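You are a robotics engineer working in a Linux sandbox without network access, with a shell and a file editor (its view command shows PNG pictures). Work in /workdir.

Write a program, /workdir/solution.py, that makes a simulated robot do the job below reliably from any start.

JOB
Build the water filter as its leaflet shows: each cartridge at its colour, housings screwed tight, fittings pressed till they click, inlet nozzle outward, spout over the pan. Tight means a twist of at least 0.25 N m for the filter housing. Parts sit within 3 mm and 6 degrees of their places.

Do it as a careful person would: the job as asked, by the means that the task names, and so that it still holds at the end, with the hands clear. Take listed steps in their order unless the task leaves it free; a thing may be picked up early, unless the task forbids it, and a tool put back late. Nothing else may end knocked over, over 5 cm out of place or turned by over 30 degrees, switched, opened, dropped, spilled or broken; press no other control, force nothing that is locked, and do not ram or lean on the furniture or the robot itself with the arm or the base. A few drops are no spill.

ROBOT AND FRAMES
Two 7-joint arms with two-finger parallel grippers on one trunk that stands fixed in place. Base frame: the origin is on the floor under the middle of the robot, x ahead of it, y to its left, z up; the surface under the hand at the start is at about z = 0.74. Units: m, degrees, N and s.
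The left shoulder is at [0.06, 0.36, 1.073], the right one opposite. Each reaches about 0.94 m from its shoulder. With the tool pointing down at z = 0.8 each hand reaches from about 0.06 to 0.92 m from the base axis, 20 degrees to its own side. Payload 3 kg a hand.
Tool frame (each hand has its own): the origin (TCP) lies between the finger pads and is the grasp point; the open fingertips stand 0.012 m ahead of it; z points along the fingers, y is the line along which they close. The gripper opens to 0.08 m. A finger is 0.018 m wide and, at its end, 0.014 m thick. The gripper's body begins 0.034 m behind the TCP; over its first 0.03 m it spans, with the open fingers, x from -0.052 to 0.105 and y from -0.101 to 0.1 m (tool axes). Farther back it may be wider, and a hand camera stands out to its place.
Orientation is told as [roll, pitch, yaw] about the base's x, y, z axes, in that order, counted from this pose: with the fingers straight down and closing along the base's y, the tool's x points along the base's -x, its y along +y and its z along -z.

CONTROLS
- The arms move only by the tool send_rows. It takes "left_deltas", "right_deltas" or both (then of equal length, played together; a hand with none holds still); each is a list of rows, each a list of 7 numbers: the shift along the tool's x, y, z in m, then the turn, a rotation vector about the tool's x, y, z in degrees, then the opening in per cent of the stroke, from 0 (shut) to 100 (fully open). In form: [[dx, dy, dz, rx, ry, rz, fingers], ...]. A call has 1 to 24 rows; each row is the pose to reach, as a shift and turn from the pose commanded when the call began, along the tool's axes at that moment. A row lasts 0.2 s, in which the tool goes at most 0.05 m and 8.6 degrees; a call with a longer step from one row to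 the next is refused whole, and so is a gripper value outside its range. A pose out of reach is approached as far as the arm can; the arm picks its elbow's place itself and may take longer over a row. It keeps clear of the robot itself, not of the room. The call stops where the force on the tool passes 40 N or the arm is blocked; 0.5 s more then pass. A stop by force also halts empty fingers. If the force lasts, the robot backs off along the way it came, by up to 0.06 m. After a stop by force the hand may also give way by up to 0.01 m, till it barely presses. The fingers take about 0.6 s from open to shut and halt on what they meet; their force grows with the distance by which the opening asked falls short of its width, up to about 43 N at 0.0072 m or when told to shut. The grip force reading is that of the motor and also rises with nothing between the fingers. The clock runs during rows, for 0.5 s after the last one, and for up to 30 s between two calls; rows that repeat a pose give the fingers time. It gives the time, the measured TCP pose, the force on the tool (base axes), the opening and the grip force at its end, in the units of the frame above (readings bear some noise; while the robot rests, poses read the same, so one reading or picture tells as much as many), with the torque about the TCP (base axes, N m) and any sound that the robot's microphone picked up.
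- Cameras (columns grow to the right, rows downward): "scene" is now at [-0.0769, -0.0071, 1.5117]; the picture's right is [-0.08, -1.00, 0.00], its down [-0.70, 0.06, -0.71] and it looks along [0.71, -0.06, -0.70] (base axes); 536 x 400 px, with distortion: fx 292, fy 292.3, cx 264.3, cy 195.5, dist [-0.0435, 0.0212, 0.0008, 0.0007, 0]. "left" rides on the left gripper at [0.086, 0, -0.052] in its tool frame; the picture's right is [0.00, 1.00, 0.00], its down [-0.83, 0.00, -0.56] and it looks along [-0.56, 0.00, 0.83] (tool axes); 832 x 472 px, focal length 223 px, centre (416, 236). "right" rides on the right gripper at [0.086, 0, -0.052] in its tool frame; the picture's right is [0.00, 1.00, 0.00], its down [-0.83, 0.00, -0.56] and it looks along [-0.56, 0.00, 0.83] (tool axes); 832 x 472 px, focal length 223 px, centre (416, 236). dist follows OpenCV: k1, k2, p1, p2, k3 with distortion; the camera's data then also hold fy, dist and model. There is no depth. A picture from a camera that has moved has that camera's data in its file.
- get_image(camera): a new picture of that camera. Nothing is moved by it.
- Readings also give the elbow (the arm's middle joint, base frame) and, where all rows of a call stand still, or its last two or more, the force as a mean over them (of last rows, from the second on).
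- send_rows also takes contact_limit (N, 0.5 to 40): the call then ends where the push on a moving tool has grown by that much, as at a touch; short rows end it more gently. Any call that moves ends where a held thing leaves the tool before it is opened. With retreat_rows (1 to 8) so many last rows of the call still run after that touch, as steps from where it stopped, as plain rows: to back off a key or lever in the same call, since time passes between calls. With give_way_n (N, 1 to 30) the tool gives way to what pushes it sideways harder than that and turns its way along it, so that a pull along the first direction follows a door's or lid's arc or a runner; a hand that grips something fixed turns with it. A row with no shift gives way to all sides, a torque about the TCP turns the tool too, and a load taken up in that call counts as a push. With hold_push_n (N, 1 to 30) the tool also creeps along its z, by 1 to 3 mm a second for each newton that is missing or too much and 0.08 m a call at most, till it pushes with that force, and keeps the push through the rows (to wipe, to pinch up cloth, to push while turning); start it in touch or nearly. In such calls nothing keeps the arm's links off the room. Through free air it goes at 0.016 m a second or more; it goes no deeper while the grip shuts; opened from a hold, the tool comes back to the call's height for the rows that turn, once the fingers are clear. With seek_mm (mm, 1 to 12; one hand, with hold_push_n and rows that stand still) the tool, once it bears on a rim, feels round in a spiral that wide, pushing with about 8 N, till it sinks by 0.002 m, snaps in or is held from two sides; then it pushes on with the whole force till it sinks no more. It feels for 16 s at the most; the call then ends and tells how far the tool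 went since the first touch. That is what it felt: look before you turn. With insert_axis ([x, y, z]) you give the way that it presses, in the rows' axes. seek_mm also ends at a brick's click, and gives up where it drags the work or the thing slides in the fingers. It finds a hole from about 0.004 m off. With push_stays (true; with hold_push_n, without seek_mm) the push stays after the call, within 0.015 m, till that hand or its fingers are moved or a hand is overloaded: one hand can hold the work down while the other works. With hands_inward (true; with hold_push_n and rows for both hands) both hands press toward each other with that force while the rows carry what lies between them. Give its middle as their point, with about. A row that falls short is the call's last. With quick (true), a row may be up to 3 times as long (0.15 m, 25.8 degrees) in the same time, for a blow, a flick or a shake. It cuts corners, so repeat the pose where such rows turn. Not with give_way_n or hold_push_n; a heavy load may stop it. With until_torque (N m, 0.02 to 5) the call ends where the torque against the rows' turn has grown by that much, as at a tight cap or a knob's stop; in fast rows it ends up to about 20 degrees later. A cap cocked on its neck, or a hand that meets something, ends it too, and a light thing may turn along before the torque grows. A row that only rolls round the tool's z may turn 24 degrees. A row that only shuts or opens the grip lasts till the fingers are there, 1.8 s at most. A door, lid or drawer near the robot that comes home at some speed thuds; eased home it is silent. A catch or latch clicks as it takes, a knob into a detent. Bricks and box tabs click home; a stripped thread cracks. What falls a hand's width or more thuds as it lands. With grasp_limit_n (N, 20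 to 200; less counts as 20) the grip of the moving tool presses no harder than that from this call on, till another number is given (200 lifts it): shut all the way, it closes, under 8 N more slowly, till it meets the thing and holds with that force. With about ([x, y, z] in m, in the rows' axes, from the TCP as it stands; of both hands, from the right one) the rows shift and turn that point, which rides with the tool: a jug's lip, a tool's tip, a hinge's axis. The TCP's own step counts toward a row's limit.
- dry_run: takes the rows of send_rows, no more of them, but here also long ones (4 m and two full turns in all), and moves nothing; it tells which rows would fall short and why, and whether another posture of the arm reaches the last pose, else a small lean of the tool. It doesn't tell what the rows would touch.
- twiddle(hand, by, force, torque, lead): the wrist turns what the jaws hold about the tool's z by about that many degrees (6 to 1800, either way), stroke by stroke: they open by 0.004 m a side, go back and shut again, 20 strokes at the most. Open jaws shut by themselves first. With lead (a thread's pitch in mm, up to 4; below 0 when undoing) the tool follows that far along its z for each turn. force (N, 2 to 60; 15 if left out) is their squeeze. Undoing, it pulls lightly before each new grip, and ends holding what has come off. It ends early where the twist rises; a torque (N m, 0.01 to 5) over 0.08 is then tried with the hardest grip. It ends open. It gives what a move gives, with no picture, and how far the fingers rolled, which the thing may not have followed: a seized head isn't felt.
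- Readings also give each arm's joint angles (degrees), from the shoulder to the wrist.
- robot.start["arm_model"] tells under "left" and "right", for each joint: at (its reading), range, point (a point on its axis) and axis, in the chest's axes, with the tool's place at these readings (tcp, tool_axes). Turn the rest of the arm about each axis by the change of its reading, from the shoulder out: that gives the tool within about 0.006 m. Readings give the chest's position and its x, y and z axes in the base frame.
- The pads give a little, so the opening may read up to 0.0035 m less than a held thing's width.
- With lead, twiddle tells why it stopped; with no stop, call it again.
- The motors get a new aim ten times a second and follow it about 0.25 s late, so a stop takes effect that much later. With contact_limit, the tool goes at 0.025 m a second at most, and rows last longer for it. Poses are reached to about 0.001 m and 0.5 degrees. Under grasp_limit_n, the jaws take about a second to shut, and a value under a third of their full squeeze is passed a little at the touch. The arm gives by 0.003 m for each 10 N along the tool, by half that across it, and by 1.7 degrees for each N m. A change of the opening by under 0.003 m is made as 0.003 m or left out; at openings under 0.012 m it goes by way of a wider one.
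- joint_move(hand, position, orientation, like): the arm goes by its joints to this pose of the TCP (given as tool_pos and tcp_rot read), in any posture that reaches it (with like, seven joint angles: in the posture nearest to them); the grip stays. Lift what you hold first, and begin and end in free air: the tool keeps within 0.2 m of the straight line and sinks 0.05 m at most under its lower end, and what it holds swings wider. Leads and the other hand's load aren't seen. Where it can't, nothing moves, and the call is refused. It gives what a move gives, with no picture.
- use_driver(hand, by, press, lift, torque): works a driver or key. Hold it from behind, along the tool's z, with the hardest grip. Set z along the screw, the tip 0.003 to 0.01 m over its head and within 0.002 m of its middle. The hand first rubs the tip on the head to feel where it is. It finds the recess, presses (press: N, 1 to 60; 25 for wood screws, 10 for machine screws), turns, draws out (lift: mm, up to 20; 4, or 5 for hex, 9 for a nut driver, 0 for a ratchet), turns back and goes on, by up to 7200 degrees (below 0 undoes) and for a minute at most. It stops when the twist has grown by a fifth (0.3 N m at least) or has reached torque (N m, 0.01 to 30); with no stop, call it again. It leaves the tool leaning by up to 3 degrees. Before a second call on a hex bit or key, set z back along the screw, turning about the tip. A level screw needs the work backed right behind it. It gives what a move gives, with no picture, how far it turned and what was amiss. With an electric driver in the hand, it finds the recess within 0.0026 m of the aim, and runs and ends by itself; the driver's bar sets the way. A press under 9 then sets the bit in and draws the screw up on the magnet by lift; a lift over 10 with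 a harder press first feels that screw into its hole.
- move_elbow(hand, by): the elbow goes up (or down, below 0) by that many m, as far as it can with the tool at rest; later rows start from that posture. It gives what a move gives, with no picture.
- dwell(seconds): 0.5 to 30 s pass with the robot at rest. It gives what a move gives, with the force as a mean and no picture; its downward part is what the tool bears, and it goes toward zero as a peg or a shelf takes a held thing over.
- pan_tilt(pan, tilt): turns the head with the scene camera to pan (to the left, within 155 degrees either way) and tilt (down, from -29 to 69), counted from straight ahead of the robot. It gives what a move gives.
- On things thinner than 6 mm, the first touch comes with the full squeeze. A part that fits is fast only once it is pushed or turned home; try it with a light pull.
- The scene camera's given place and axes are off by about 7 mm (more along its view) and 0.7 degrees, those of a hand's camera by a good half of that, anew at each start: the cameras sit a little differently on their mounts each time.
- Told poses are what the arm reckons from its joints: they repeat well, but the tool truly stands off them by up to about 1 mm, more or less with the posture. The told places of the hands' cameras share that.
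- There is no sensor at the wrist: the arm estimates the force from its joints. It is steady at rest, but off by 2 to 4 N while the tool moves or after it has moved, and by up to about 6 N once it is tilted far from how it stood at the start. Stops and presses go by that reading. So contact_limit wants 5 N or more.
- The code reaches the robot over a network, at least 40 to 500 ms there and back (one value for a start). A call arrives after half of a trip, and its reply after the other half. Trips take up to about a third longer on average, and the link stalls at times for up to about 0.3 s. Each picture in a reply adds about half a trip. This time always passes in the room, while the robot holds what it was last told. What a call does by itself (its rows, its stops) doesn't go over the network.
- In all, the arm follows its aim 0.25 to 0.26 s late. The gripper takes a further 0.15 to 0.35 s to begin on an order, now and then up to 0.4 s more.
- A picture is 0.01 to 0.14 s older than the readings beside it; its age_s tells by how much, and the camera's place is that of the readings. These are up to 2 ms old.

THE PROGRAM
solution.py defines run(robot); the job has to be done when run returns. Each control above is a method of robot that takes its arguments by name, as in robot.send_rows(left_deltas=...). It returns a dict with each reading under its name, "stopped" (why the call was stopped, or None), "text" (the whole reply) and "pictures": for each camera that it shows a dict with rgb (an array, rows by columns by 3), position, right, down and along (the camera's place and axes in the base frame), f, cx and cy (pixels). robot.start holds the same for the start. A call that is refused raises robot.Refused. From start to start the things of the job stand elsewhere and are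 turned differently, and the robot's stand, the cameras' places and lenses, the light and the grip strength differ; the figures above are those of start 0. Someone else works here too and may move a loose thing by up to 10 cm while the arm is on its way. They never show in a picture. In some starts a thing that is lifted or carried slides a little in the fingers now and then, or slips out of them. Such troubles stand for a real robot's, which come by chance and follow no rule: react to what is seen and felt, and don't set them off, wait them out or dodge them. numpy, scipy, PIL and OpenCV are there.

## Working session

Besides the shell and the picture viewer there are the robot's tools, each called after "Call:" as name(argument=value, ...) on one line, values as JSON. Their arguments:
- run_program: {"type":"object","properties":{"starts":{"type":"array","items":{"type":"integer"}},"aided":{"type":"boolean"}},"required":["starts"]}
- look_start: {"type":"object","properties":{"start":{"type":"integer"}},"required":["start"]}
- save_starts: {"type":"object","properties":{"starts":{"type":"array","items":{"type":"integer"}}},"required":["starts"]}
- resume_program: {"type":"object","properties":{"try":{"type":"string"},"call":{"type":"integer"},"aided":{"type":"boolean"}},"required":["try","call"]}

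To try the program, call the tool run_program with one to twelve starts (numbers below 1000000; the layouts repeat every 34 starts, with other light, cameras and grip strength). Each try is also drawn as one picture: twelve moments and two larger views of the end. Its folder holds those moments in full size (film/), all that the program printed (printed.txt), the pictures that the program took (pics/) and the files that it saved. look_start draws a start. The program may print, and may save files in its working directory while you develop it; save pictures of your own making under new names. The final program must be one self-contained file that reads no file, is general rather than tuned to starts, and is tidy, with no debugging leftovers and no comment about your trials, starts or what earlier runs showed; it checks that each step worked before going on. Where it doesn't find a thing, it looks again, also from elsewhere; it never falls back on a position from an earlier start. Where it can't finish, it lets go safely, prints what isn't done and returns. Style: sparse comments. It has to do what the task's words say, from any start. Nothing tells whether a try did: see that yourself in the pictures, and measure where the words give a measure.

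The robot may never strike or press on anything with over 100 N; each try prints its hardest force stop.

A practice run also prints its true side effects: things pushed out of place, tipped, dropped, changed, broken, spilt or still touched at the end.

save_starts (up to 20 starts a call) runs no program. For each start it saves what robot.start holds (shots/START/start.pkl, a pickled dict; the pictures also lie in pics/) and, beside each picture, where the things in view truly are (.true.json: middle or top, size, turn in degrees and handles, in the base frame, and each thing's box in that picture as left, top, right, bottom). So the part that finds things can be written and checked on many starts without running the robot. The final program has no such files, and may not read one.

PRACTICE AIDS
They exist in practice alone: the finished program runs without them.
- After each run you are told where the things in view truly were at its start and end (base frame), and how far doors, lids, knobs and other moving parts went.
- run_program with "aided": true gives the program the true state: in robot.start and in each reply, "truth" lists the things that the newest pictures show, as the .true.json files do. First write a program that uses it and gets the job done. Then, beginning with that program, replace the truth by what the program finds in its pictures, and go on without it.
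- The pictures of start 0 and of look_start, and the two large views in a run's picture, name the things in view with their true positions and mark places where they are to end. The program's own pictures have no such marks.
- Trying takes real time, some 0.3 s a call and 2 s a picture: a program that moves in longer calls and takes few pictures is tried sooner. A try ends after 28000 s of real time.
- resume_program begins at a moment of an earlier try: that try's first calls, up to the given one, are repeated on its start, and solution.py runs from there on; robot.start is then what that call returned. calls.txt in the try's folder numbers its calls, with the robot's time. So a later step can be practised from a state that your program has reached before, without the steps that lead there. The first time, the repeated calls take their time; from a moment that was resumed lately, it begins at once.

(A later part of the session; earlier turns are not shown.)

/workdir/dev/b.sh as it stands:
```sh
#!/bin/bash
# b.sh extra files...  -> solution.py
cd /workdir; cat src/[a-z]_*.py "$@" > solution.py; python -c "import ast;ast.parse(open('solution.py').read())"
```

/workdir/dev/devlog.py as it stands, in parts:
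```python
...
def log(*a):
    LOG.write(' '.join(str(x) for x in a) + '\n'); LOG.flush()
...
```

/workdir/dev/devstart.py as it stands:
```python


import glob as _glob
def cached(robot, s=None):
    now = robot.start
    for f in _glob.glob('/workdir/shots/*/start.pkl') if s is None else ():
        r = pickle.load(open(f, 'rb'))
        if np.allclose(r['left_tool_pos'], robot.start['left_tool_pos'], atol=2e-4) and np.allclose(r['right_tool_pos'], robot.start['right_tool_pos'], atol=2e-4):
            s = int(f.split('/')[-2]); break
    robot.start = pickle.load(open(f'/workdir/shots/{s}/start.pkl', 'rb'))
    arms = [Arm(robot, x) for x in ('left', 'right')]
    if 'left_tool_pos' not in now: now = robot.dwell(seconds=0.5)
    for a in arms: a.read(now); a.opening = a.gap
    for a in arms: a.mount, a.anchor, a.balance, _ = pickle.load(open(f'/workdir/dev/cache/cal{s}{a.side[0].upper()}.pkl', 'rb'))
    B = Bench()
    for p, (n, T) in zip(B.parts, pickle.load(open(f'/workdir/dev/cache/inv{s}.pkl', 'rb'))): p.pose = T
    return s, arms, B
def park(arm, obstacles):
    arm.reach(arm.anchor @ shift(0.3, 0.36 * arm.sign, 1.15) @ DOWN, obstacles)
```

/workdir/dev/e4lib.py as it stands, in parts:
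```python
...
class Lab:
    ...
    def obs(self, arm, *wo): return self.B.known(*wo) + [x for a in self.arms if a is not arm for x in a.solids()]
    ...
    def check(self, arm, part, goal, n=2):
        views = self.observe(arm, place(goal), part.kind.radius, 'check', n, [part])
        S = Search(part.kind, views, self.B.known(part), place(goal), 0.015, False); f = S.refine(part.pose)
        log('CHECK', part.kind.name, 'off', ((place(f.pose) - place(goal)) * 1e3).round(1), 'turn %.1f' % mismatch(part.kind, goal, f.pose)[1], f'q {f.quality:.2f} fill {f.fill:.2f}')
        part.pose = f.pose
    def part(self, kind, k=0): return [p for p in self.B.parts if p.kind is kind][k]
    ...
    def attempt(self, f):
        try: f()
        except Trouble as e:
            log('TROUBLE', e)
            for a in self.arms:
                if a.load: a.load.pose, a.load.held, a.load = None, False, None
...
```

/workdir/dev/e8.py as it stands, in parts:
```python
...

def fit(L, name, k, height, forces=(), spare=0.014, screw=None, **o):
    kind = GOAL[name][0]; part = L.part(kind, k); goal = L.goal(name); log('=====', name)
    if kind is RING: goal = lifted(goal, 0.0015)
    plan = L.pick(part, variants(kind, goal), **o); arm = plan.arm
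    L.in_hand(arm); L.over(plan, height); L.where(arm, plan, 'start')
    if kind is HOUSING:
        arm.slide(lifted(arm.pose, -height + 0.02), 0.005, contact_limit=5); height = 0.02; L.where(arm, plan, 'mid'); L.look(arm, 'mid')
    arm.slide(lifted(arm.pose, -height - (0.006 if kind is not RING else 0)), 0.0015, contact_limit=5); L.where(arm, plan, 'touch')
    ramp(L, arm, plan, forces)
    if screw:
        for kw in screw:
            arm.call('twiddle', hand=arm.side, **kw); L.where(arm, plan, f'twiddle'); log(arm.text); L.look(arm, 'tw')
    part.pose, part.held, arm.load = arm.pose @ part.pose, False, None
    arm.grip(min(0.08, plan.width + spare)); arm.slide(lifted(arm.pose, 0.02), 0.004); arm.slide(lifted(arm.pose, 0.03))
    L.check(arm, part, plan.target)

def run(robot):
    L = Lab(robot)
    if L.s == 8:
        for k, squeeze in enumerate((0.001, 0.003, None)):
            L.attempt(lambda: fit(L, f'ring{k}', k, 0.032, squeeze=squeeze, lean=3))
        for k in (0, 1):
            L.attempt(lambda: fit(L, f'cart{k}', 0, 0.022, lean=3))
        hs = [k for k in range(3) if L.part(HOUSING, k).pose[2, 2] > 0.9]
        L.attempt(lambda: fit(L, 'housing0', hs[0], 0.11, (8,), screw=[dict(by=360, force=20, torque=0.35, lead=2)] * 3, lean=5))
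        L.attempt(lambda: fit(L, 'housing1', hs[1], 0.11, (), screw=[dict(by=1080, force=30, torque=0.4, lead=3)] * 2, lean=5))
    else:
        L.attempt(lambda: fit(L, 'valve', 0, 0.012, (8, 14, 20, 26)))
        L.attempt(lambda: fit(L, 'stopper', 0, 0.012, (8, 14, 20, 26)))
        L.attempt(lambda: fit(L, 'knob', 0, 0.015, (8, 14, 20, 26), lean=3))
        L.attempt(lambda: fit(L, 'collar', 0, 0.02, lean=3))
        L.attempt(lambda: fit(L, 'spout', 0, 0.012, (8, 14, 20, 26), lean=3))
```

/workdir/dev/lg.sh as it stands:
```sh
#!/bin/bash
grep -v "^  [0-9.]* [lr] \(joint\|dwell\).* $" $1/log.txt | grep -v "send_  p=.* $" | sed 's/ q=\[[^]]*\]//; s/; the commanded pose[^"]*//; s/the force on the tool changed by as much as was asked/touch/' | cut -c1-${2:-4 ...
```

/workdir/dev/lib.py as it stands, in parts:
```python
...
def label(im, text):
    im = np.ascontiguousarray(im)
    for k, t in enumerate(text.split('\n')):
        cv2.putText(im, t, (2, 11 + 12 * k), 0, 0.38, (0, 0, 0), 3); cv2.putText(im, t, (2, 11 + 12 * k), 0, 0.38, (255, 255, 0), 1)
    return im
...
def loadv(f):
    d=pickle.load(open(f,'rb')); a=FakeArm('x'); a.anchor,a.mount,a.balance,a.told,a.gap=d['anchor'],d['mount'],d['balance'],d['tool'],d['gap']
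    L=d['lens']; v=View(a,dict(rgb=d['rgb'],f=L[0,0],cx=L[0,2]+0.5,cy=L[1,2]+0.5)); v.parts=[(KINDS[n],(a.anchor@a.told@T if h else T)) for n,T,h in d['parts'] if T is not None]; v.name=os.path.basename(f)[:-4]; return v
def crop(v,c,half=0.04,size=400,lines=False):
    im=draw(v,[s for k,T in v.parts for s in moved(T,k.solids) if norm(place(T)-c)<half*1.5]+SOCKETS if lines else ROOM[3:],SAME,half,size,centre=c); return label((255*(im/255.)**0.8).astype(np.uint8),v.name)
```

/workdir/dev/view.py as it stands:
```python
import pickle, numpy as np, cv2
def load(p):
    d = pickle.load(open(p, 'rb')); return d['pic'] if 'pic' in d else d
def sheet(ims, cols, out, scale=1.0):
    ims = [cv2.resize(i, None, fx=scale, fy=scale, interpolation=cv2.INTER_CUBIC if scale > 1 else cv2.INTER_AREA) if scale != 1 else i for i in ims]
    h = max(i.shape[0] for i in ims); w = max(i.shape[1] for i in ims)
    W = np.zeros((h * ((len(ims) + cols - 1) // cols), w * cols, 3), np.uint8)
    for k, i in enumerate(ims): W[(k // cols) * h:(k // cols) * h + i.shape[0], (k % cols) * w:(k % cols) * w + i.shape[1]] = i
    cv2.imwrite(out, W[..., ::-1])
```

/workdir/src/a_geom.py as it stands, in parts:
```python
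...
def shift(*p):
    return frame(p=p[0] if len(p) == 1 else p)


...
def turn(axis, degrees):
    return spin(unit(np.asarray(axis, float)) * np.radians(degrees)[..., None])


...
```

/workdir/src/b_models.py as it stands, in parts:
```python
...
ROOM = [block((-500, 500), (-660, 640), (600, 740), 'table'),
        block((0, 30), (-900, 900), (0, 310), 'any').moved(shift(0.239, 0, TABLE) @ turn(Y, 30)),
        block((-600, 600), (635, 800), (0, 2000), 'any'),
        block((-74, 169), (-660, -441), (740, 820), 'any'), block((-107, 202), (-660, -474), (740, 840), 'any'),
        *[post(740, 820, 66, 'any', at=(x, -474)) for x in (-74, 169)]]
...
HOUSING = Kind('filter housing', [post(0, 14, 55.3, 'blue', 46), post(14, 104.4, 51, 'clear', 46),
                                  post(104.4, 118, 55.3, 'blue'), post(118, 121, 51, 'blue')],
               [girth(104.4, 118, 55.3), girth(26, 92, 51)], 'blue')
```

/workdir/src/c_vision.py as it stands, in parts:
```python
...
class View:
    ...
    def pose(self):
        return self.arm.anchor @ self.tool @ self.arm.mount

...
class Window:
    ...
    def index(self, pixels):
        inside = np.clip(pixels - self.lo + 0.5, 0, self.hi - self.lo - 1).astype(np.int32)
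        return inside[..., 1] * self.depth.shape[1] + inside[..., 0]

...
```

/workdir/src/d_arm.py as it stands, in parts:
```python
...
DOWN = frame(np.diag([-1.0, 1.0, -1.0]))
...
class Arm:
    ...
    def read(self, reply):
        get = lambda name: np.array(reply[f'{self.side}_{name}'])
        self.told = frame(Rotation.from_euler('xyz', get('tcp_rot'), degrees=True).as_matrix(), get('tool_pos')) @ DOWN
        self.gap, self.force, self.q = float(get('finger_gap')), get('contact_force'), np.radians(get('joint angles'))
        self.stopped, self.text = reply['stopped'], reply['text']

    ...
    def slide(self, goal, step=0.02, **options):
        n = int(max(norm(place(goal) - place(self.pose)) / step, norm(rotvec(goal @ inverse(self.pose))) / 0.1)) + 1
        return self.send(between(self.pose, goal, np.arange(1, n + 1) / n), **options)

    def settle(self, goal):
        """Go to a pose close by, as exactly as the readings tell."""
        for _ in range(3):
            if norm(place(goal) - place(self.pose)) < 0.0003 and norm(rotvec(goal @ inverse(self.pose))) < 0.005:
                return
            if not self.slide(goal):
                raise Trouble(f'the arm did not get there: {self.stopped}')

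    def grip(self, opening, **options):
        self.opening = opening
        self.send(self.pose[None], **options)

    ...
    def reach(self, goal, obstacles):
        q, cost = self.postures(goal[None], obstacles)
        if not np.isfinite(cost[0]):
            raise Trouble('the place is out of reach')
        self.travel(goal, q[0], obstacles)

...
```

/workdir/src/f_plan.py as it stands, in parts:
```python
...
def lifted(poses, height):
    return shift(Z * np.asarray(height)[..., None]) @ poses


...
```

```bash
cd /workdir; dev/lg.sh runs/014_start8 330 | head -150
```

```text
===== ring0
PLAN sealing ring 2.0 left w 54 gap 70 lean 2,0 tcp [0.0, 0.0, 9.4] 1.7s
HOVER [-45.1, 339.9, 760.3] [-45.5, 339.1, 760.8] q 0.63 fill 0.83 [0.001  0.7384]
  11.8 l send_ {'contact_limit': 8} p=[-46.2, 338.9, 773.9] F=[0.8, -1.7, 0.9] gap=70.1 
  13.0 l send_ {'contact_limit': 6} p=[-44.8, 339.6, 770.4] F=[0.6, -1.1, 0.3] gap=70.1 
GRIP gap 54.9 width 54.0
  15.9 l send_  p=[-44.8, 339.5, 782.2] F=[1.3, 0.2, -1.3] gap=53.0 STOP ['stopped in row 4 (left hand): the held thing left the tool
INHAND [0.3, 0.5, 9.8] [0.1, 0.6, 9.7] [-0.3 -0.7 -0. ] q 0.00 fill -0.65
INHAND [0.1, 0.6, 9.7] [-0.0, 0.8, 9.8] [ 0.1 -1.3  0. ] q -0.00 fill -0.82
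BASE [-0.  -0.2 -0.4  0.6 -0.9 -0.7] 0.64
AT start [-0.3 -0.  31.7] [ 1.4 -1.6 -0.6]
  36.3 l send_ {'contact_limit': 5} p=[41.1, 124.6, 792.7] F=[2.5, -1.5, 1.5] gap=53.0 
AT touch [ 0.4  0.  -0.6] [ 2.5 -1.5  1.5]
CHECK sealing ring off [ 0.6  0.5 -3.7] turn 2.6 q -0.00 fill -0.98
===== ring1
PLAN sealing ring 2.0 right w 54 gap 70 lean 1,0 tcp [0.0, 0.0, 9.4] 1.8s
HOVER [-44.7, 249.6, 760.6] [-45.5, 249.4, 761.0] q 0.65 fill 0.76 [0.0009 0.7511]
  66.8 r send_ {'contact_limit': 8} p=[-45.7, 249.5, 773.5] F=[-0.6, 0.2, 0.3] gap=70.1 
  68.0 r send_ {'contact_limit': 6} p=[-45.9, 249.4, 770.9] F=[-0.4, -1.1, 1.6] gap=70.1 
GRIP gap 54.9 width 54.0
  70.9 r send_  p=[-45.5, 249.6, 776.7] F=[1.5, 0.5, 0.0] gap=49.9 STOP ['stopped in row 3 (right hand): the held thing left the tool
INHAND [-0.3, -0.2, 10.0] [-0.2, -0.4, 9.8] [-0.4  0.6 -0. ] q 0.00 fill -0.53
INHAND [-0.2, -0.4, 9.8] [-0.0, -0.5, 9.4] [-0.1  0.7  0. ] q 0.00 fill -0.75
BASE [-0.4 -0.5 -0.7 -0.1 -0.   0.7] 0.66
AT start [ 0.3  0.7 32.2] [-0.5  0.6  0.8]
  88.7 r send_ {'contact_limit': 5} p=[39.4, 40.6, 793.1] F=[0.5, 0.7, -0.3] gap=49.9 
AT touch [-0.1  0.1  0.3] [ 0.5  0.7 -0.3]
CHECK sealing ring off [-0.8 -0.5  0.1] turn 3.4 q 0.00 fill -0.96
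===== ring2
PLAN sealing ring 1.9 right w 54 gap 70 lean 1,0 tcp [0.0, 0.0, 9.4] 1.7s
HOVER [49.7, -364.9, 760.0] [49.4, -365.5, 760.4] q 0.57 fill 0.71 [0.0008 0.4772]
  117.4 r send_ {'contact_limit': 8} p=[49.3, -366.0, 773.5] F=[0.3, 2.1, -0.6] gap=71.0 
  118.6 r send_ {'contact_limit': 6} p=[49.6, -364.6, 769.9] F=[1.1, -0.3, -0.2] gap=71.0 
GRIP gap 54.6 width 54.0
  121.7 r send_  p=[49.5, -364.7, 781.2] F=[-0.5, 0.1, 0.0] gap=34.1 STOP ['stopped in row 4 (right hand): the held thing left the tool
INHAND [-0.7, -0.2, 9.6] [-0.8, -0.2, 9.5] [-0.   1.5  0. ] q 0.00 fill -0.33
INHAND [-0.8, -0.2, 9.5] [-0.5, 0.1, 9.6] [ 0.  -0.2 -0. ] q -0.00 fill -0.95
BASE [-0.3 -0.1 -0.1  0.   0.5  0.4] 0.71
AT start [-0.7 -0.3 32.5] [-1.1  0.3 -1.1]
  140.1 r send_ {'contact_limit': 5} p=[38.9, -45.4, 822.3] F=[0.3, 1.6, -0.6] gap=0.0 STOP ["stopped in row 6 (right hand): touch"]
AT touch [-0.3 -0.4 29.2] [ 0.3  1.6 -0.6]
CHECK sealing ring off [-0.5 -0.  28.9] turn 1.4 q -0.00 fill -0.99
===== cart0
PLAN sediment cartridge 0.1 left w 32 gap 48 lean 0,0 tcp [0.0, 0.0, 35.3] 6.7s
HOVER [23.6, 296.7, 797.4] [24.5, 296.8, 797.8] q 0.66 fill 0.90 [0.001 0.607]
  176.2 l send_ {'contact_limit': 8} p=[24.3, 297.4, 837.3] F=[1.5, -1.0, -0.1] gap=48.0 
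  177.8 l send_ {'contact_limit': 6} p=[24.2, 296.6, 833.5] F=[2.3, -1.4, 0.3] gap=48.0 
GRIP gap 32.5 width 32.0
INHAND [0.5, -0.0, 35.9] [1.6, -0.1, 34.8] [ 0.5 -0.7  0. ] q 0.70 fill 0.62
INHAND [1.6, -0.1, 34.8] [1.7, -0.0, 34.8] [-0.1  0.  -0. ] q 0.71 fill 0.62
BASE [-0.4  0.1  0.1 -0.1 -0.6  0.8] 0.73
AT start [ 0.1  0.  21.8] [1.7 0.1 1.1]
  197.9 l send_ {'contact_limit': 5} p=[39.1, 124.2, 875.7] F=[2.3, -0.4, 2.4] gap=32.5 STOP ["stopped in row 15 (left hand): touch"]
AT touch [0.9 0.1 1.7] [ 2.3 -0.4  2.4]
CHECK sediment cartridge off [1.1 0.6 1.4] turn 0.2 q 0.60 fill 0.83
===== cart1
PLAN carbon cartridge 0.2 left w 32 gap 48 lean 1,0 tcp [0.0, 0.0, -35.3] 6.0s
HOVER [39.8, 228.8, 797.9] [41.1, 229.0, 798.4] q 0.69 fill 0.83 [0.0014 0.8217]
  226.4 l send_ {'contact_limit': 8} p=[41.0, 228.8, 837.7] F=[-0.9, -0.2, 2.4] gap=46.5 
  227.7 l send_ {'contact_limit': 6} p=[40.8, 228.9, 833.5] F=[0.8, -0.5, 0.6] gap=46.5 
GRIP gap 31.6 width 32.0
INHAND [0.1, 0.1, 35.4] [1.1, -0.2, 35.7] [ 0.2 -1.   0. ] q 0.77 fill 0.79
INHAND [1.1, -0.2, 35.7] [1.1, -0.2, 35.7] [ 0.   0.1 -0. ] q 0.82 fill 0.79
BASE [-0.1  0.1  0.1  0.4  0.3  0.2] 0.84
AT start [ 0.3  0.3 22.5] [ 0.9 -0.2 -0.4]
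  251.9 l send_ {'contact_limit': 5} p=[39.1, 39.5, 876.2] F=[1.0, -1.9, 0.5] gap=31.6 STOP ["stopped in row 16 (left hand): touch"]
AT touch [0.1 0.6 1.3] [ 1.  -1.9  0.5]
CHECK carbon cartridge off [-0.2  0.2  1.3] turn 0.5 q 0.72 fill 0.88
===== housing0
PLAN filter housing 0.1 left w 55 gap 71 lean 0,0 tcp [0.0, 0.0, 54.0] 12.6s
HOVER [136.9, 277.0, 811.0] [137.6, 276.3, 810.3] q 0.71 fill 0.67 [0.0011 0.2057]
  286.5 l send_ {'contact_limit': 8} p=[137.8, 276.3, 868.0] F=[0.3, -1.5, 1.1] gap=71.6 
  287.7 l send_ {'contact_limit': 6} p=[137.6, 275.9, 863.9] F=[1.9, 0.1, 1.0] gap=71.6 
GRIP gap 53.9 width 55.3
INHAND [0.1, 0.1, 53.7] [0.1, 0.1, 54.0] [-0.2 -0.  -0. ] q 0.69 fill 0.57
INHAND [0.1, 0.1, 54.0] [0.1, 0.1, 54.0] [ 0.1 -0.   0. ] q 0.69 fill 0.75
BASE [ 0.  -0.  -0.   0.2  0.1 -0.1] 0.74
AT start [  1.    0.3 109.8] [-0.5 -0.1 -2. ]
  310.3 l send_ {'contact_limit': 5} p=[40.3, 124.1, 918.9] F=[0.6, -0.6, 1.6] gap=53.9 
AT mid [ 0.5 -0.6 20.4] [ 0.6 -0.6  1.6]
  314.7 l send_ {'contact_limit': 5} p=[40.1, 124.4, 905.8] F=[3.0, -1.4, -2.0] gap=53.9 STOP ["stopped in row 10 (left hand): touch"]
AT touch [ 0.3 -0.2  7.3] [ 3.  -1.4 -2. ]
  316.8 l send_ {'contact_limit': 8} p=[40.1, 124.4, 905.8] F=[2.8, -1.2, 0.1] gap=53.9 STOP ["stopped in row 6 (left hand): touch"]
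AT ramp 8 [ 0.3 -0.2  7.3] [ 2.8 -1.2  0.1]
  345.8 l twidd {'by': 360, 'force': 20, 'torque': 0.35, 'lead': 2} p=[40.3, 124.7, 902.1] F=[0.9, -0.8, 1.3] gap=69.1 ['fingers rolled: 360.0', 'strokes: 4']
AT twiddle [0.7 0.1 3.6] [ 0.9 -0.8  1.3]
time_s: 345.8
left_tool_pos: [0.6675, 0.0694, 0.9019]
left_tcp_rot: [0.1, 0.5, -118.4]
left_contact_force: [0.9, -0.8, 1.3]
left_mean force: [0.71, -0.86, 1.29]
left_ft_torque: [0.14, -0.09, -0.13]
left_finger_gap: 0.0691
left_grip_force: 0.0
left_joint angles: [12.6, 33.5, 15.0, 97.8, -11.4, 50.0, -85.8]
left_elbow: [0.2899, 0.2871, 1.2929]
right_tool_pos: [0.2996, -0.3596, 1.1498]
right_tcp_rot: [-0.2, -0.2, 0.0]
right_contact_force: [-1.1, 0.0, -0.2]
right_mean force: [-1.16, 0.07, -0.22]
right_ft_torque: [0.11, -0.06, 0.02]
right_finger_gap: 0.0682
right_grip_force: 0.0
right_joint angles: [-1.6, -61.2, 1.2, 154.7, 0.9, 86.3, -1.1]
right_elbow: [-0.1771, -0.3519, 1.2972]
chest position: [-0.0001, 0.0001, 1.0728]
chest axes: [[1.0, 0.0, 0.0], [0.0, 1.0, 0.0], [0.0, 0.0, 1.0]]
head pan, tilt: [-5.4, 43.4]
fingers rolled: 360.0
strokes: 4
  377.9 l twidd {'by': 360, 'force': 20, 'torque': 0.35, 'lead': 2} p=[40.4, 125.2, 899.4] F=[1.4, 0.9, 1.1] gap=69.1 ['fingers rolled: 360.0', 'strokes: 4']
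AT twiddle [1.2 0.4 0.9] [1.4 0.9 1.1]
time_s: 377.9
left_tool_pos: [0.6676, 0.0699, 0.8992]
left_tcp_rot: [0.6, 0.5, -118.4]
left_contact_force: [1.4, 0.9, 1.1]
left_mean force: [1.51, 0.89, 1.18]
left_ft_torque: [-0.06, -0.04, -0.03]
left_finger_gap: 0.0691
left_grip_force: 0.1
left_joint angles: [9.3, 34.0, 18.6, 98.3, -14.2, 49.3, -84.2]
left_elbow: [0.2942, 0.2949, 1.291]
right_tool_pos: [0.2996, -0.3596, 1.1498]
right_tcp_rot: [-0.2, -0.2, 0.0]
right_contact_force: [0.0, -0.2, -0.7]
right_mean force: [-0.06, -0.05, -0.7]
right_ft_torque: [0.05, 0.02, -0.13]
right_finger_gap: 0.0682
right_grip_force: 0.0
right_joint angles: [-1.6, -61.2, 1.2, 154.7, 0.9, 86.3, -1.1]
right_elbow: [-0.1771, -0.3519, 1.2972]
chest position: [-0.0001, 0.0001, 1.0728]
chest axes: [[1.0, 0.0, 0.0], [0.0, 1.0, 0.0], [0.0, 0.0, 1.0]]
head pan, tilt: [-5.4, 43.4]
fingers rolled: 360.0
strokes: 4
  407.0 l twidd {'by': 360, 'force': 20, 'torque': 0.35, 'lead': 2} p=[40.4, 125.3, 897.7] F=[0.7, -1.1, 0.8] gap=68.5 STOP ['fingers rolled: 186.0', 'strokes: 4', 'stopped: the twist at the wrist rose to the torque asked for']
AT twiddle [ 1.   0.6 -0.8] [ 0.7 -1.1  0.8]
time_s: 407.0
left_tool_pos: [0.6676, 0.07, 0.8975]
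left_tcp_rot: [0.7, 0.0, -73.4]
left_contact_force: [0.7, -1.1, 0.8]
left_mean force: [0.75, -0.68, 0.34]
left_ft_torque: [0.17, 0.04, -0.05]
left_finger_gap: 0.0685
left_grip_force: 0.1
left_joint angles: [15.0, 33.3, 12.1, 98.3, -9.5, 48.8, -42.1]
left_elbow: [0.2881, 0.281, 1.2931]
right_tool_pos: [0.2996, -0.3596, 1.1498]
right_tcp_rot: [-0.2, -0.2, 0.0]
```

```bash
cd /workdir; dev/lg.sh runs/014_start2 260 | head -150
```

```text
===== valve
PLAN tap valve 3.9 left w 18 gap 34 lean 8,82 tcp [-5.0, 3.3, 2.2] 1.2s
HOVER [111.7, 31.3, 758.8] [111.1, 31.2, 758.7] q 0.71 fill 0.90 [0.0007 0.4152]
  16.8 l send_ {'contact_limit': 8} p=[113.0, 31.1, 768.4] F=[0.0, -0.6, -0.9] gap=33.5 
  17.9 l send_ {'contact_limit': 6} p=[113.0, 30.7, 764.4] F=[0.1, -1.5, -1.1] gap=33.5 
GRIP gap 16.8 width 17.6
INHAND [-1.1, -0.2, 6.0] [-1.4, 0.0, 5.9] [-0.   1.3 -0.1] q 0.69 fill 0.79
INHAND [-1.4, 0.0, 5.9] [-1.6, -0.1, 6.1] [-0.  -0.6 -0.6] q 0.71 fill 0.89
BASE [-0.6 -0.1 -0.4  0.3 -0.6  0.7] 0.76
AT start [ 0.3 -0.5 11.3] [ 2.  -0.1  0.4]
  39.4 l send_ {'contact_limit': 5} p=[-55.3, -65.7, 809.1] F=[0.8, 1.0, 1.3] gap=16.8 STOP ["stopped in row 4 (left hand): touch"]
AT touch [0.5 0.  9.6] [0.8 1.  1.3]
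  41.8 l send_ {'contact_limit': 8} p=[-55.3, -65.7, 805.3] F=[0.5, -0.6, -3.0] gap=16.8 STOP ["stopped in row 8 (left hand): touch"]
AT ramp 8 [0.5 0.  5.8] [ 0.5 -0.6 -3. ]
  44.3 l send_ {'contact_limit': 14} p=[-55.5, -65.6, 804.5] F=[0.2, 1.9, -0.6] gap=16.8 STOP ["stopped in row 9 (left hand): touch"]
AT ramp 14 [0.3 0.1 5. ] [ 0.2  1.9 -0.6]
  47.7 l send_ {'contact_limit': 20} p=[-53.8, -65.8, 802.4] F=[3.8, 0.5, -0.5] gap=16.8 STOP ["stopped in row 13 (left hand): touch"]
AT ramp 20 [ 2.  -0.   2.9] [ 3.8  0.5 -0.5]
  51.1 l send_ {'contact_limit': 26} p=[-53.9, -65.9, 802.3] F=[1.6, 2.6, 0.7] gap=16.8 STOP ["stopped in row 13 (left hand): touch"]
AT ramp 26 [ 1.9 -0.2  2.9] [1.6 2.6 0.7]
CHECK tap valve off [ 1.4 -0.2  4. ] turn 5.0 q 0.67 fill 0.88
===== stopper
TROUBLE no plan
===== knob
PLAN tap knob 0.4 right w 30 gap 46 lean 1,0 tcp [0.0, 0.0, 5.4] 4.2s
HOVER [34.2, -292.1, 758.6] [33.4, -291.9, 758.7] q 0.65 fill 0.93 [0.0008 0.1848]
  86.2 r send_ {'contact_limit': 8} p=[33.3, -291.4, 768.0] F=[-2.4, -1.5, 0.5] gap=46.0 
  87.3 r send_ {'contact_limit': 6} p=[33.5, -291.5, 764.2] F=[-1.9, -0.9, 0.5] gap=46.0 
GRIP gap 29.3 width 29.5
INHAND [0.3, -0.3, 5.4] [-0.1, 0.1, 5.9] [ 0.1  0.8 -0. ] q 0.59 fill 0.95
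INHAND [-0.1, 0.1, 5.9] [-0.1, 0.1, 5.9] [ 0.4  0.8 -0. ] q 0.62 fill 0.95
BASE [-0.4  0.5  0.2  0.3 -1.2 -2.4] 0.67
AT start [-0.4 -0.4 15.7] [ 0.9 -2.1  0. ]
  106.2 r send_ {'contact_limit': 5} p=[-49.7, -66.2, 831.3] F=[-0.3, -2.5, 0.0] gap=29.3 STOP ["stopped in row 5 (right hand): touch"]
AT touch [ 0.2  0.1 13.9] [-0.3 -2.5  0. ]
  108.1 r send_ {'contact_limit': 8} p=[-49.6, -66.2, 831.3] F=[-0.1, -2.6, -0.1] gap=29.3 STOP ["stopped in row 6 (right hand): touch"]
AT ramp 8 [ 0.3  0.1 13.9] [-0.1 -2.6 -0.1]
  110.8 r send_ {'contact_limit': 14} p=[-49.9, -66.1, 831.4] F=[0.9, -1.9, 0.1] gap=29.3 STOP ["stopped in row 10 (right hand): touch"]
AT ramp 14 [ 0.   0.2 14. ] [ 0.9 -1.9  0.1]
  113.9 r send_ {'contact_limit': 20} p=[-49.5, -66.5, 831.1] F=[1.2, -1.3, 1.6] gap=28.9 STOP ["stopped in row 12 (right hand): touch"]
AT ramp 20 [ 0.5 -0.2 13.7] [ 1.2 -1.3  1.6]
  117.2 r send_ {'contact_limit': 26} p=[-48.5, -66.6, 830.3] F=[-0.9, -4.0, 21.3] gap=28.9 
AT ramp 26 [ 1.5 -0.3 12.9] [-0.9 -4.  21.3]
CHECK tap knob off [ 1.8 -0.2 13.9] turn 3.7 q -0.00 fill -0.88
===== collar
PLAN spout collar 2.5 right w 33 gap 49 lean 0,0 tcp [0.0, 0.0, 8.3] 4.7s
HOVER [135.7, -329.9, 763.7] [136.6, -329.2, 763.7] q 0.70 fill 0.57 [0.0011 0.4869]
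  147.9 r send_ {'contact_limit': 8} p=[136.4, -329.3, 775.7] F=[0.1, 0.2, -1.4] gap=49.1 
  148.9 r send_ {'contact_limit': 6} p=[136.6, -329.4, 772.4] F=[0.6, -0.2, -0.8] gap=49.1 
GRIP gap 32.8 width 33.0
INHAND [-0.1, -0.2, 8.3] [0.2, 0.2, 8.3] [ 0.  -0.2  0. ] q 0.63 fill 0.43
INHAND [0.2, 0.2, 8.3] [0.4, 0.1, 8.1] [-0.2 -0.  -0. ] q 0.64 fill 0.62
BASE [-0.9  0.2  1.4  0.8  1.2  0.8] 0.56
AT start [-0.3 -0.5 20. ] [-0.5 -0.3 -0.5]
  169.8 r send_ {'contact_limit': 5} p=[44.7, -134.8, 791.9] F=[-0.2, 0.7, 0.1] gap=32.8 STOP ["stopped in row 16 (right hand): touch"]
AT touch [ 0.2  0.1 -0.8] [-0.2  0.7  0.1]
CHECK spout collar off [-0.7  0.1 -1.4] turn 1.2 q 0.55 fill 0.30
===== spout
PLAN spout 0.3 right w 10 gap 26 lean 3,4 tcp [-4.2, 0.0, 45.8] 1.4s
HOVER [153.8, -185.9, 833.9] [153.8, -184.7, 834.1] q 0.54 fill 0.66 [0.0012 0.6777]
  196.7 r send_ {'contact_limit': 8} p=[148.6, -186.4, 883.3] F=[2.3, 0.8, -0.4] gap=25.7 
  197.8 r send_ {'contact_limit': 6} p=[148.9, -186.5, 880.2] F=[2.6, 0.3, -1.1] gap=25.7 
GRIP gap 9.4 width 9.5
INHAND [-6.8, 0.2, 46.0] [-7.4, 0.2, 46.1] [-0.1 -0.5  0.1] q 0.43 fill 0.44
INHAND [-7.4, 0.2, 46.1] [-6.7, 0.3, 46.6] [ 0.4  0.5 -0.5] q 0.49 fill 0.57
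BASE [ 0.8 -0.6 -2.  -0.7  0.9  1.5] 0.67
AT start [-0.   0.4 11.9] [-0.2 -0.4 -1.1]
  212.4 r send_ {'contact_limit': 5} p=[42.0, -135.7, 913.5] F=[0.7, -0.4, -0.6] gap=9.4 STOP ["stopped in row 8 (right hand): touch"]
AT touch [ 1.  -0.5  3.8] [ 0.7 -0.4 -0.6]
  214.6 r send_ {'contact_limit': 8} p=[42.0, -135.3, 913.3] F=[1.1, -0.8, -0.4] gap=9.4 STOP ["stopped in row 7 (right hand): touch"]
AT ramp 8 [ 1.  -0.2  3.6] [ 1.1 -0.8 -0.4]
  217.4 r send_ {'contact_limit': 14} p=[41.9, -135.4, 913.3] F=[-0.6, -0.9, 0.1] gap=9.4 STOP ["stopped in row 10 (right hand): touch"]
AT ramp 14 [ 0.9 -0.2  3.6] [-0.6 -0.9  0.1]
  220.3 r send_ {'contact_limit': 20} p=[41.4, -134.4, 912.0] F=[-2.6, 0.8, 0.3] gap=9.4 STOP ['heard: snap', "stopped in row 11 (right hand): touch"]
AT ramp 20 [0.4 0.9 2.3] [-2.6  0.8  0.3]
CHECK spout off [-0.1  1.3  1.5] turn 0.6 q 0.44 fill 0.62
```

```bash
cd /workdir; dev/lg.sh runs/014_start8 330 | tail -n +150 | grep -v "^left\|^right\|^chest\|^head"; cat runs/014_start8/calls.txt | tail -22 | cut -c1-150; cat runs/014_start8/printed.txt | tail; export OMP_NUM_THREADS=1 OPENBLAS_NUM_THREADS=1; cat > /tmp/t.py <<'E'
import sys; sys.path.insert(0,'/workdir/dev')
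from lib import *
ims=[]
for f,c,h in [('2/v003_over',(-0.05,-0.066,0.8),0.04),('2/v004_check',(-0.05,-0.066,0.8),0.04),('2/v005_check',(-0.05,-0.066,0.8),0.04),('2/v008_over',(-0.05,-0.066,0.82),0.04),('2/v009_check',(-0.05,-0.066,0.8),0.06),('2/v010_check',(-0.05,-0.066,0.8),0.06),('2/v019_check',(0.045,-0.135,0.8),0.04),('2/v020_check',(0.045,-0.135,0.8),0.04),('8/v001_hover',(-0.045,0.34,0.76),0.05),('8/v002_hand',(-0.045,0.34,0.76),0.05),('8/v011_hover',(0.05,-0.365,0.76),0.05),('8/v012_hand',(0.05,-0.365,0.76),0.05)]:
    ims.append(crop(loadv(f'/workdir/runs/014_start{f}.pkl'),np.array(c),h,330))
sheet(ims,4,'/tmp/a.png')
E
python /tmp/t.py; ls runs/014_start8/*.pkl | tail -12
```

```text
fingers rolled: 186.0
strokes: 4
stopped: the twist at the wrist rose to the torque asked for
CHECK filter housing off [1.1 0.  0.1] turn 0.8 q 0.58 fill 0.60
===== housing1
PLAN filter housing 0.1 left w 55 gap 71 lean 0,0 tcp [0.0, 0.0, 54.0] 12.9s
HOVER [136.9, 189.1, 810.7] [137.3, 188.7, 810.4] q 0.68 fill 0.54 [0.0006 0.1414]
  445.3 l send_ {'contact_limit': 8} p=[137.4, 188.5, 867.6] F=[-0.3, 1.1, 0.2] gap=71.6 
  446.5 l send_ {'contact_limit': 6} p=[137.1, 188.5, 863.8] F=[1.0, -1.0, -0.1] gap=71.6 
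GRIP gap 53.9 width 55.3
INHAND [0.5, -0.2, 53.7] [0.4, 0.1, 53.1] [-0.6 -1.1 -0. ] q 0.36 fill 0.07
  461.1 l joint  p=[-200.4, 37.4, 1021.1] F=[1.5, 0.4, 0.7] gap=36.0 dq=9 fk=0.3 STOP ['heard: thud', 'stopped (left hand): the held thing left the tool
TROUBLE the arm was stopped on its way: stopped (left hand): the held thing left the tool
211 418.0 s joint_move
212 419.9 s joint_move
213 421.2 s dwell
214 421.5 s get_image
215 436.2 s send_rows
216 437.4 s send_rows
217 439.4 s joint_move
218 440.8 s send_rows
219 442.1 s dwell
220 442.3 s get_image
221 443.5 s send_rows
222 445.3 s send_rows
223 446.5 s send_rows
224 448.6 s send_rows
225 450.1 s send_rows
226 451.3 s send_rows
227 452.6 s dwell
228 452.8 s get_image
229 455.5 s send_rows
230 457.4 s joint_move
231 459.4 s joint_move
232 461.1 s joint_move
runs/014_start8/v025_check.pkl
runs/014_start8/v026_hover.pkl
runs/014_start8/v027_hand.pkl
runs/014_start8/v028_over.pkl
runs/014_start8/v029_mid.pkl
runs/014_start8/v030_tw.pkl
runs/014_start8/v031_tw.pkl
runs/014_start8/v032_tw.pkl
runs/014_start8/v033_check.pkl
runs/014_start8/v034_check.pkl
runs/014_start8/v035_hover.pkl
runs/014_start8/v036_hand.pkl
```

View /tmp/a.png

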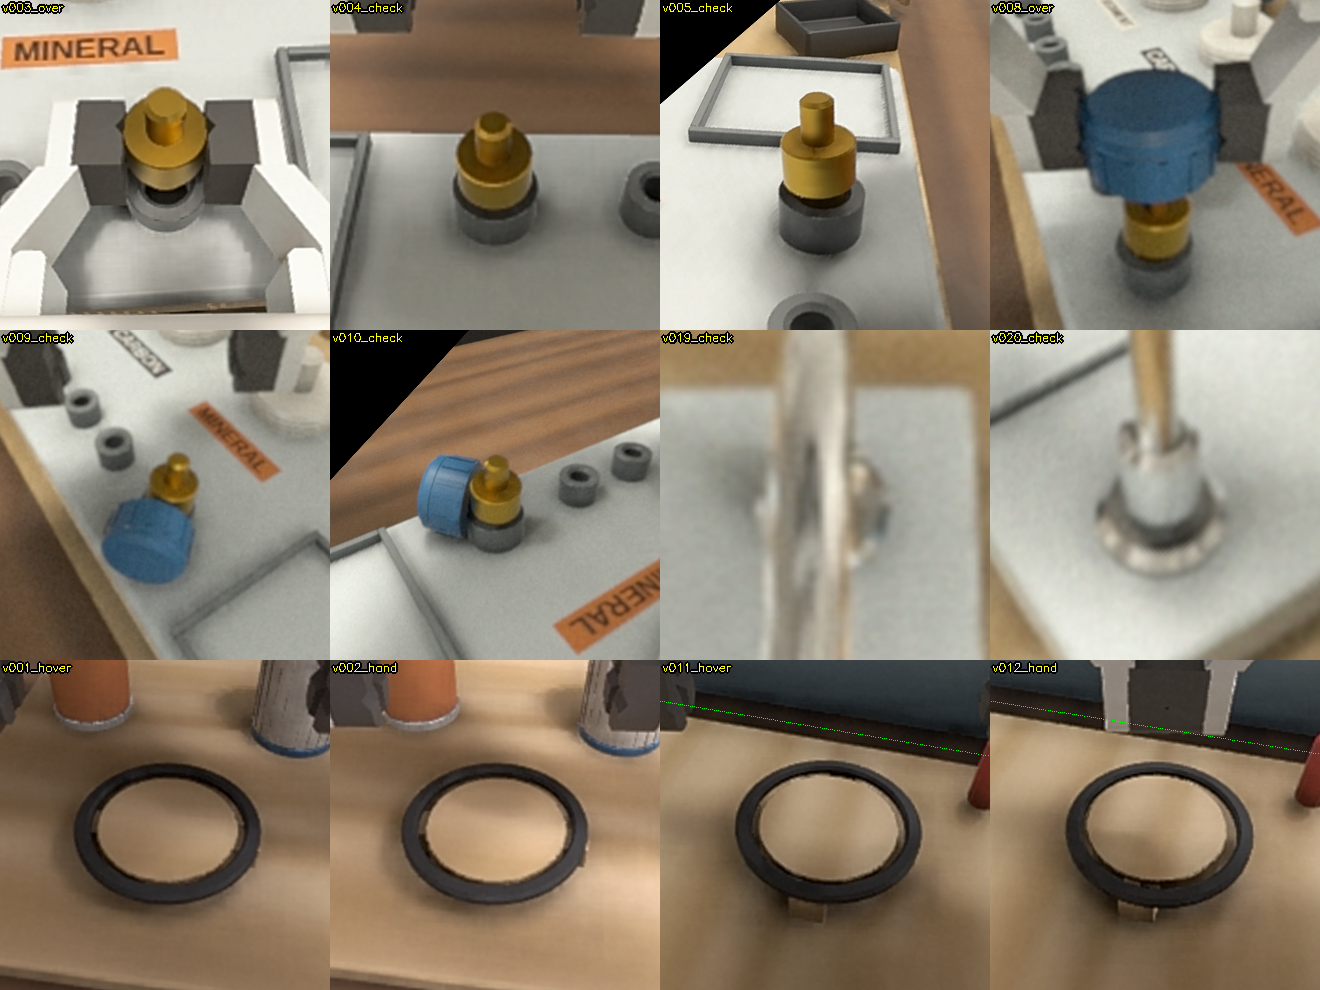

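```bash
cd /workdir; export OMP_NUM_THREADS=1 OPENBLAS_NUM_THREADS=1; cat > /tmp/t.py <<'E'
import sys; sys.path.insert(0,'/workdir/dev')
from lib import *
ims=[]
for f in ('v026_hover','v027_hand','v035_hover','v036_hand'):
    v=loadv(f'/workdir/runs/014_start8/{f}.pkl'); ims.append(label(v.rgb[:,130:700].copy(),f))
sheet(ims,2,'/tmp/a.png')
E
python /tmp/t.py; python - <<'E'
import json,glob
for t in json.load(open(glob.glob('/workdir/shots/8/pics/*scene.true.json')[0] if glob.glob('/workdir/shots/8/pics/*scene.true.json') else glob.glob('/workdir/shots/8/**/*.true.json',recursive=True)[0])):
    print(t)
    if t['name']=='drip grid': break
E
tail -8 runs/014_start8/log.txt | cut -c1-250; ls runs/014_start8 runs/014_start8/film | grep -v pkl
```

```text
time_s
  451.3 l send_  p=[137.9, 189.4, 904.6] F=[2.0, -1.2, -0.6] gap=53.6 q=[14, 45, 6, 76, -5, 59, -106] 
  452.6 l dwell  p=[137.9, 189.3, 904.7] F=[0.3, -0.4, -0.4] gap=53.6 q=[14, 45, 6, 76, -5, 59, -106] 
INHAND [0.5, -0.2, 53.7] [0.4, 0.1, 53.1] [-0.6 -1.1 -0. ] q 0.36 fill 0.07
  455.5 l send_  p=[137.6, 188.8, 1020.1] F=[0.8, -0.9, -3.0] gap=53.6 q=[13, 39, 7, 69, -5, 72, -106] 
  457.4 l joint  p=[0.9, 161.5, 1046.4] F=[1.7, -0.3, 0.0] gap=53.6 q=[14, 14, 11, 104, -2, 63, -102] dq=2 fk=0.5 
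  459.4 l joint  p=[-162.5, 189.3, 1019.5] F=[1.6, -0.3, -0.6] gap=53.0 q=[16, -11, 13, 139, 3, 52, -99] dq=1 fk=0.5 
  461.1 l joint  p=[-200.4, 37.4, 1021.1] F=[1.5, 0.4, 0.7] gap=36.0 q=[24, 0, 23, 126, -2, 54, -86] dq=9 fk=0.3 STOP ['heard: thud', 'stopped (left hand): the held thing left the tool; the commanded pose is now the measured one']
TROUBLE the arm was stopped on its way: stopped (left hand): the held thing left the tool; the commanded pose is now the measured one
runs/014_start8:
calls.txt
film
film.png
log.txt
pics
printed.txt
solution.py

runs/014_start8/film:
00_0s.png
01_23s.png
02_43s.png
03_68s.png
04_95s.png
05_120s.png
06_144s.png
07_181s.png
08_230s.png
09_292s.png
10_378s.png
11_461s.pngTraceback (most recent call last):
  File "<stdin>", line 4, in <module>
TypeError: string indices must be integers, not 'str'
```

View /tmp/a.png

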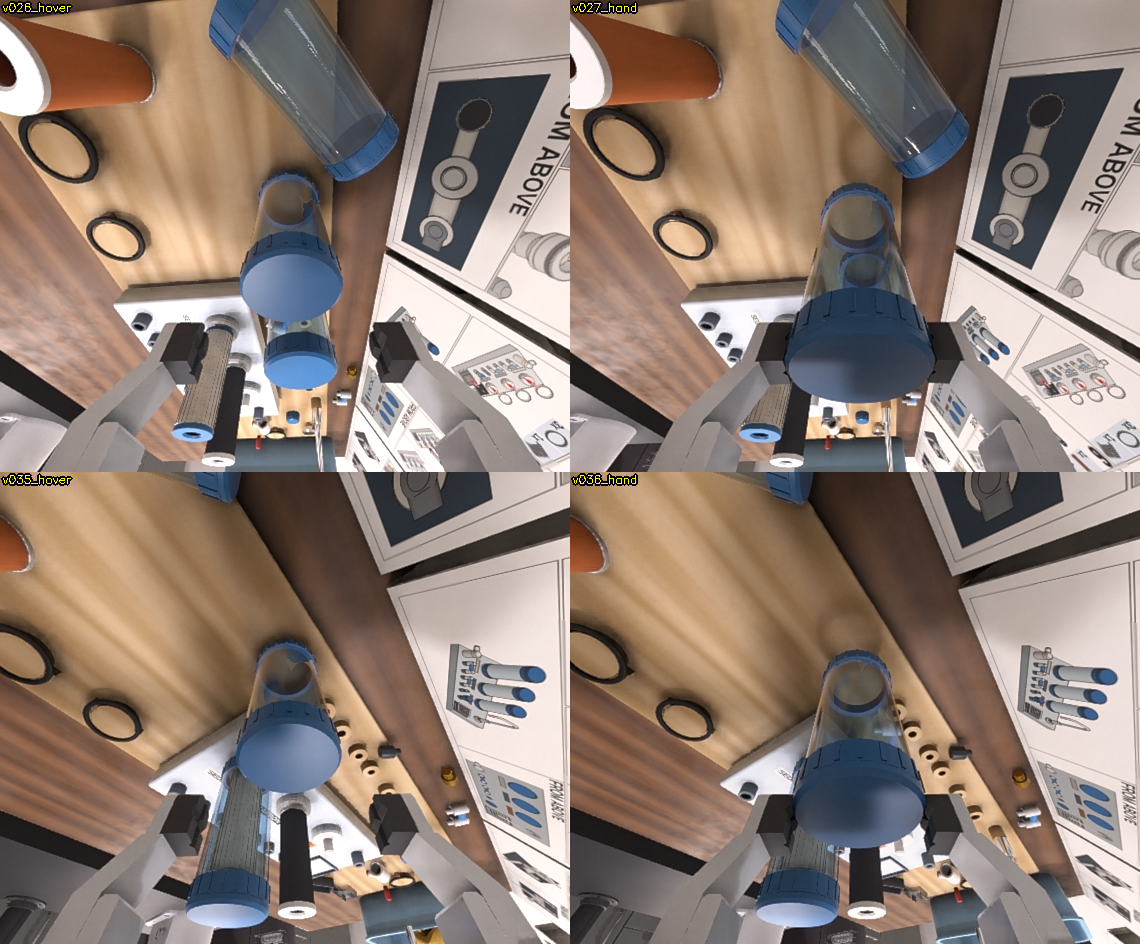

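```bash
cd /workdir
python - <<'E'
s=open('/workdir/dev/e8.py').read()
s=s[:s.index('def run(')]
s=s.replace("goal = lifted(goal, 0.0015)","goal = lifted(goal, o.pop('up'))").replace("log(arm.text); ","").replace("screw=None,","screw=None, after=None,").replace("    L.check(arm, part, plan.target)","    if after: after(arm)\n    L.check(arm, part, plan.target)")
s+='''
def press(L, arm, point, gap=0.0, yaw=0, forces=(8, 14, 20, 25, 30)):
    top = shift(np.array(point) + Z * 0.012) @ turn(Z, yaw) @ DOWN
    arm.grip(gap); arm.reach(lifted(top, 0.025), L.obs(arm)); arm.slide(lifted(top, 0.012)); arm.settle(lifted(top, 0.01))
    for f in forces:
        arm.slide(lifted(top, -0.012), 0.001, contact_limit=f); log('push', f, '%.1f' % ((arm.pose[2, 3] - top[2, 3]) * 1e3))
        if 'heard' in arm.text: break
    arm.slide(lifted(top, 0.03))

def run(robot):
    L = Lab(robot)
    if L.s == 3:
        for k, up in enumerate((0.004, 0.006, 0.008)):
            L.attempt(lambda: fit(L, f'ring{k}', k, 0.03, up=up, lean=3))
        L.attempt(lambda: fit(L, f'cart0', 0, 0.022, lean=3))
        hs = [k for k in range(3) if L.part(HOUSING, k).pose[2, 2] > 0.9]
        L.attempt(lambda: fit(L, 'housing0', hs[0], 0.11, (), screw=[dict(by=1200, force=20, torque=0.3, lead=3)] + [dict(by=180, force=30, torque=t, lead=3) for t in (0.3, 0.45, 0.6, 0.8, 1.0, 1.3)], lean=5))
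    else:
        L.attempt(lambda: fit(L, 'valve', 0, 0.012, (8,), after=lambda arm: press(L, arm, (-0.05, -0.066, 0.8131))))
        L.attempt(lambda: fit(L, 'knob', 0, 0.015, (8, 14, 20, 26), lean=3))
'''
open('/workdir/dev/e9.py','w').write(s)
E
dev/b.sh dev/devlog.py dev/devstart.py dev/e4lib.py dev/e9.py; python - <<'E'
import json,glob
d=json.load(open(glob.glob('/workdir/shots/8/**/*scene*.true.json',recursive=True)[0]))
for k,v in d.items():
    if isinstance(v,list):
        for t in v: print({a:b for a,b in t.items() if a in ('name','size')})
E
```

```text
{'name': 'sealing ring', 'size': [0.054, 0.054, 0.004]}
{'name': 'sediment cartridge', 'size': [0.032, 0.032, 0.095]}
{'name': 'sealing ring', 'size': [0.054, 0.054, 0.004]}
{'name': 'carbon cartridge', 'size': [0.032, 0.032, 0.095]}
{'name': 'sealing ring', 'size': [0.054, 0.054, 0.004]}
{'name': 'mineral cartridge', 'size': [0.032, 0.032, 0.095]}
{'name': 'inlet sieve', 'size': [0.011, 0.011, 0.026]}
{'name': 'drip pan', 'size': [0.056, 0.06, 0.018]}
{'name': 'drip grid', 'size': [0.048, 0.052, 0.025]}
{'name': 'spout collar', 'size': [0.033, 0.033, 0.009]}
{'name': 'filter housing', 'size': [0.055, 0.055, 0.121]}
{'name': 'filter housing', 'size': [0.055, 0.055, 0.121]}
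{'name': 'filter housing', 'size': [0.055, 0.055, 0.121]}
{'name': 'link tube', 'size': [0.051, 0.015, 0.031]}
{'name': 'link tube', 'size': [0.051, 0.015, 0.031]}
{'name': 'inlet elbow', 'size': [0.044, 0.027, 0.04]}
```

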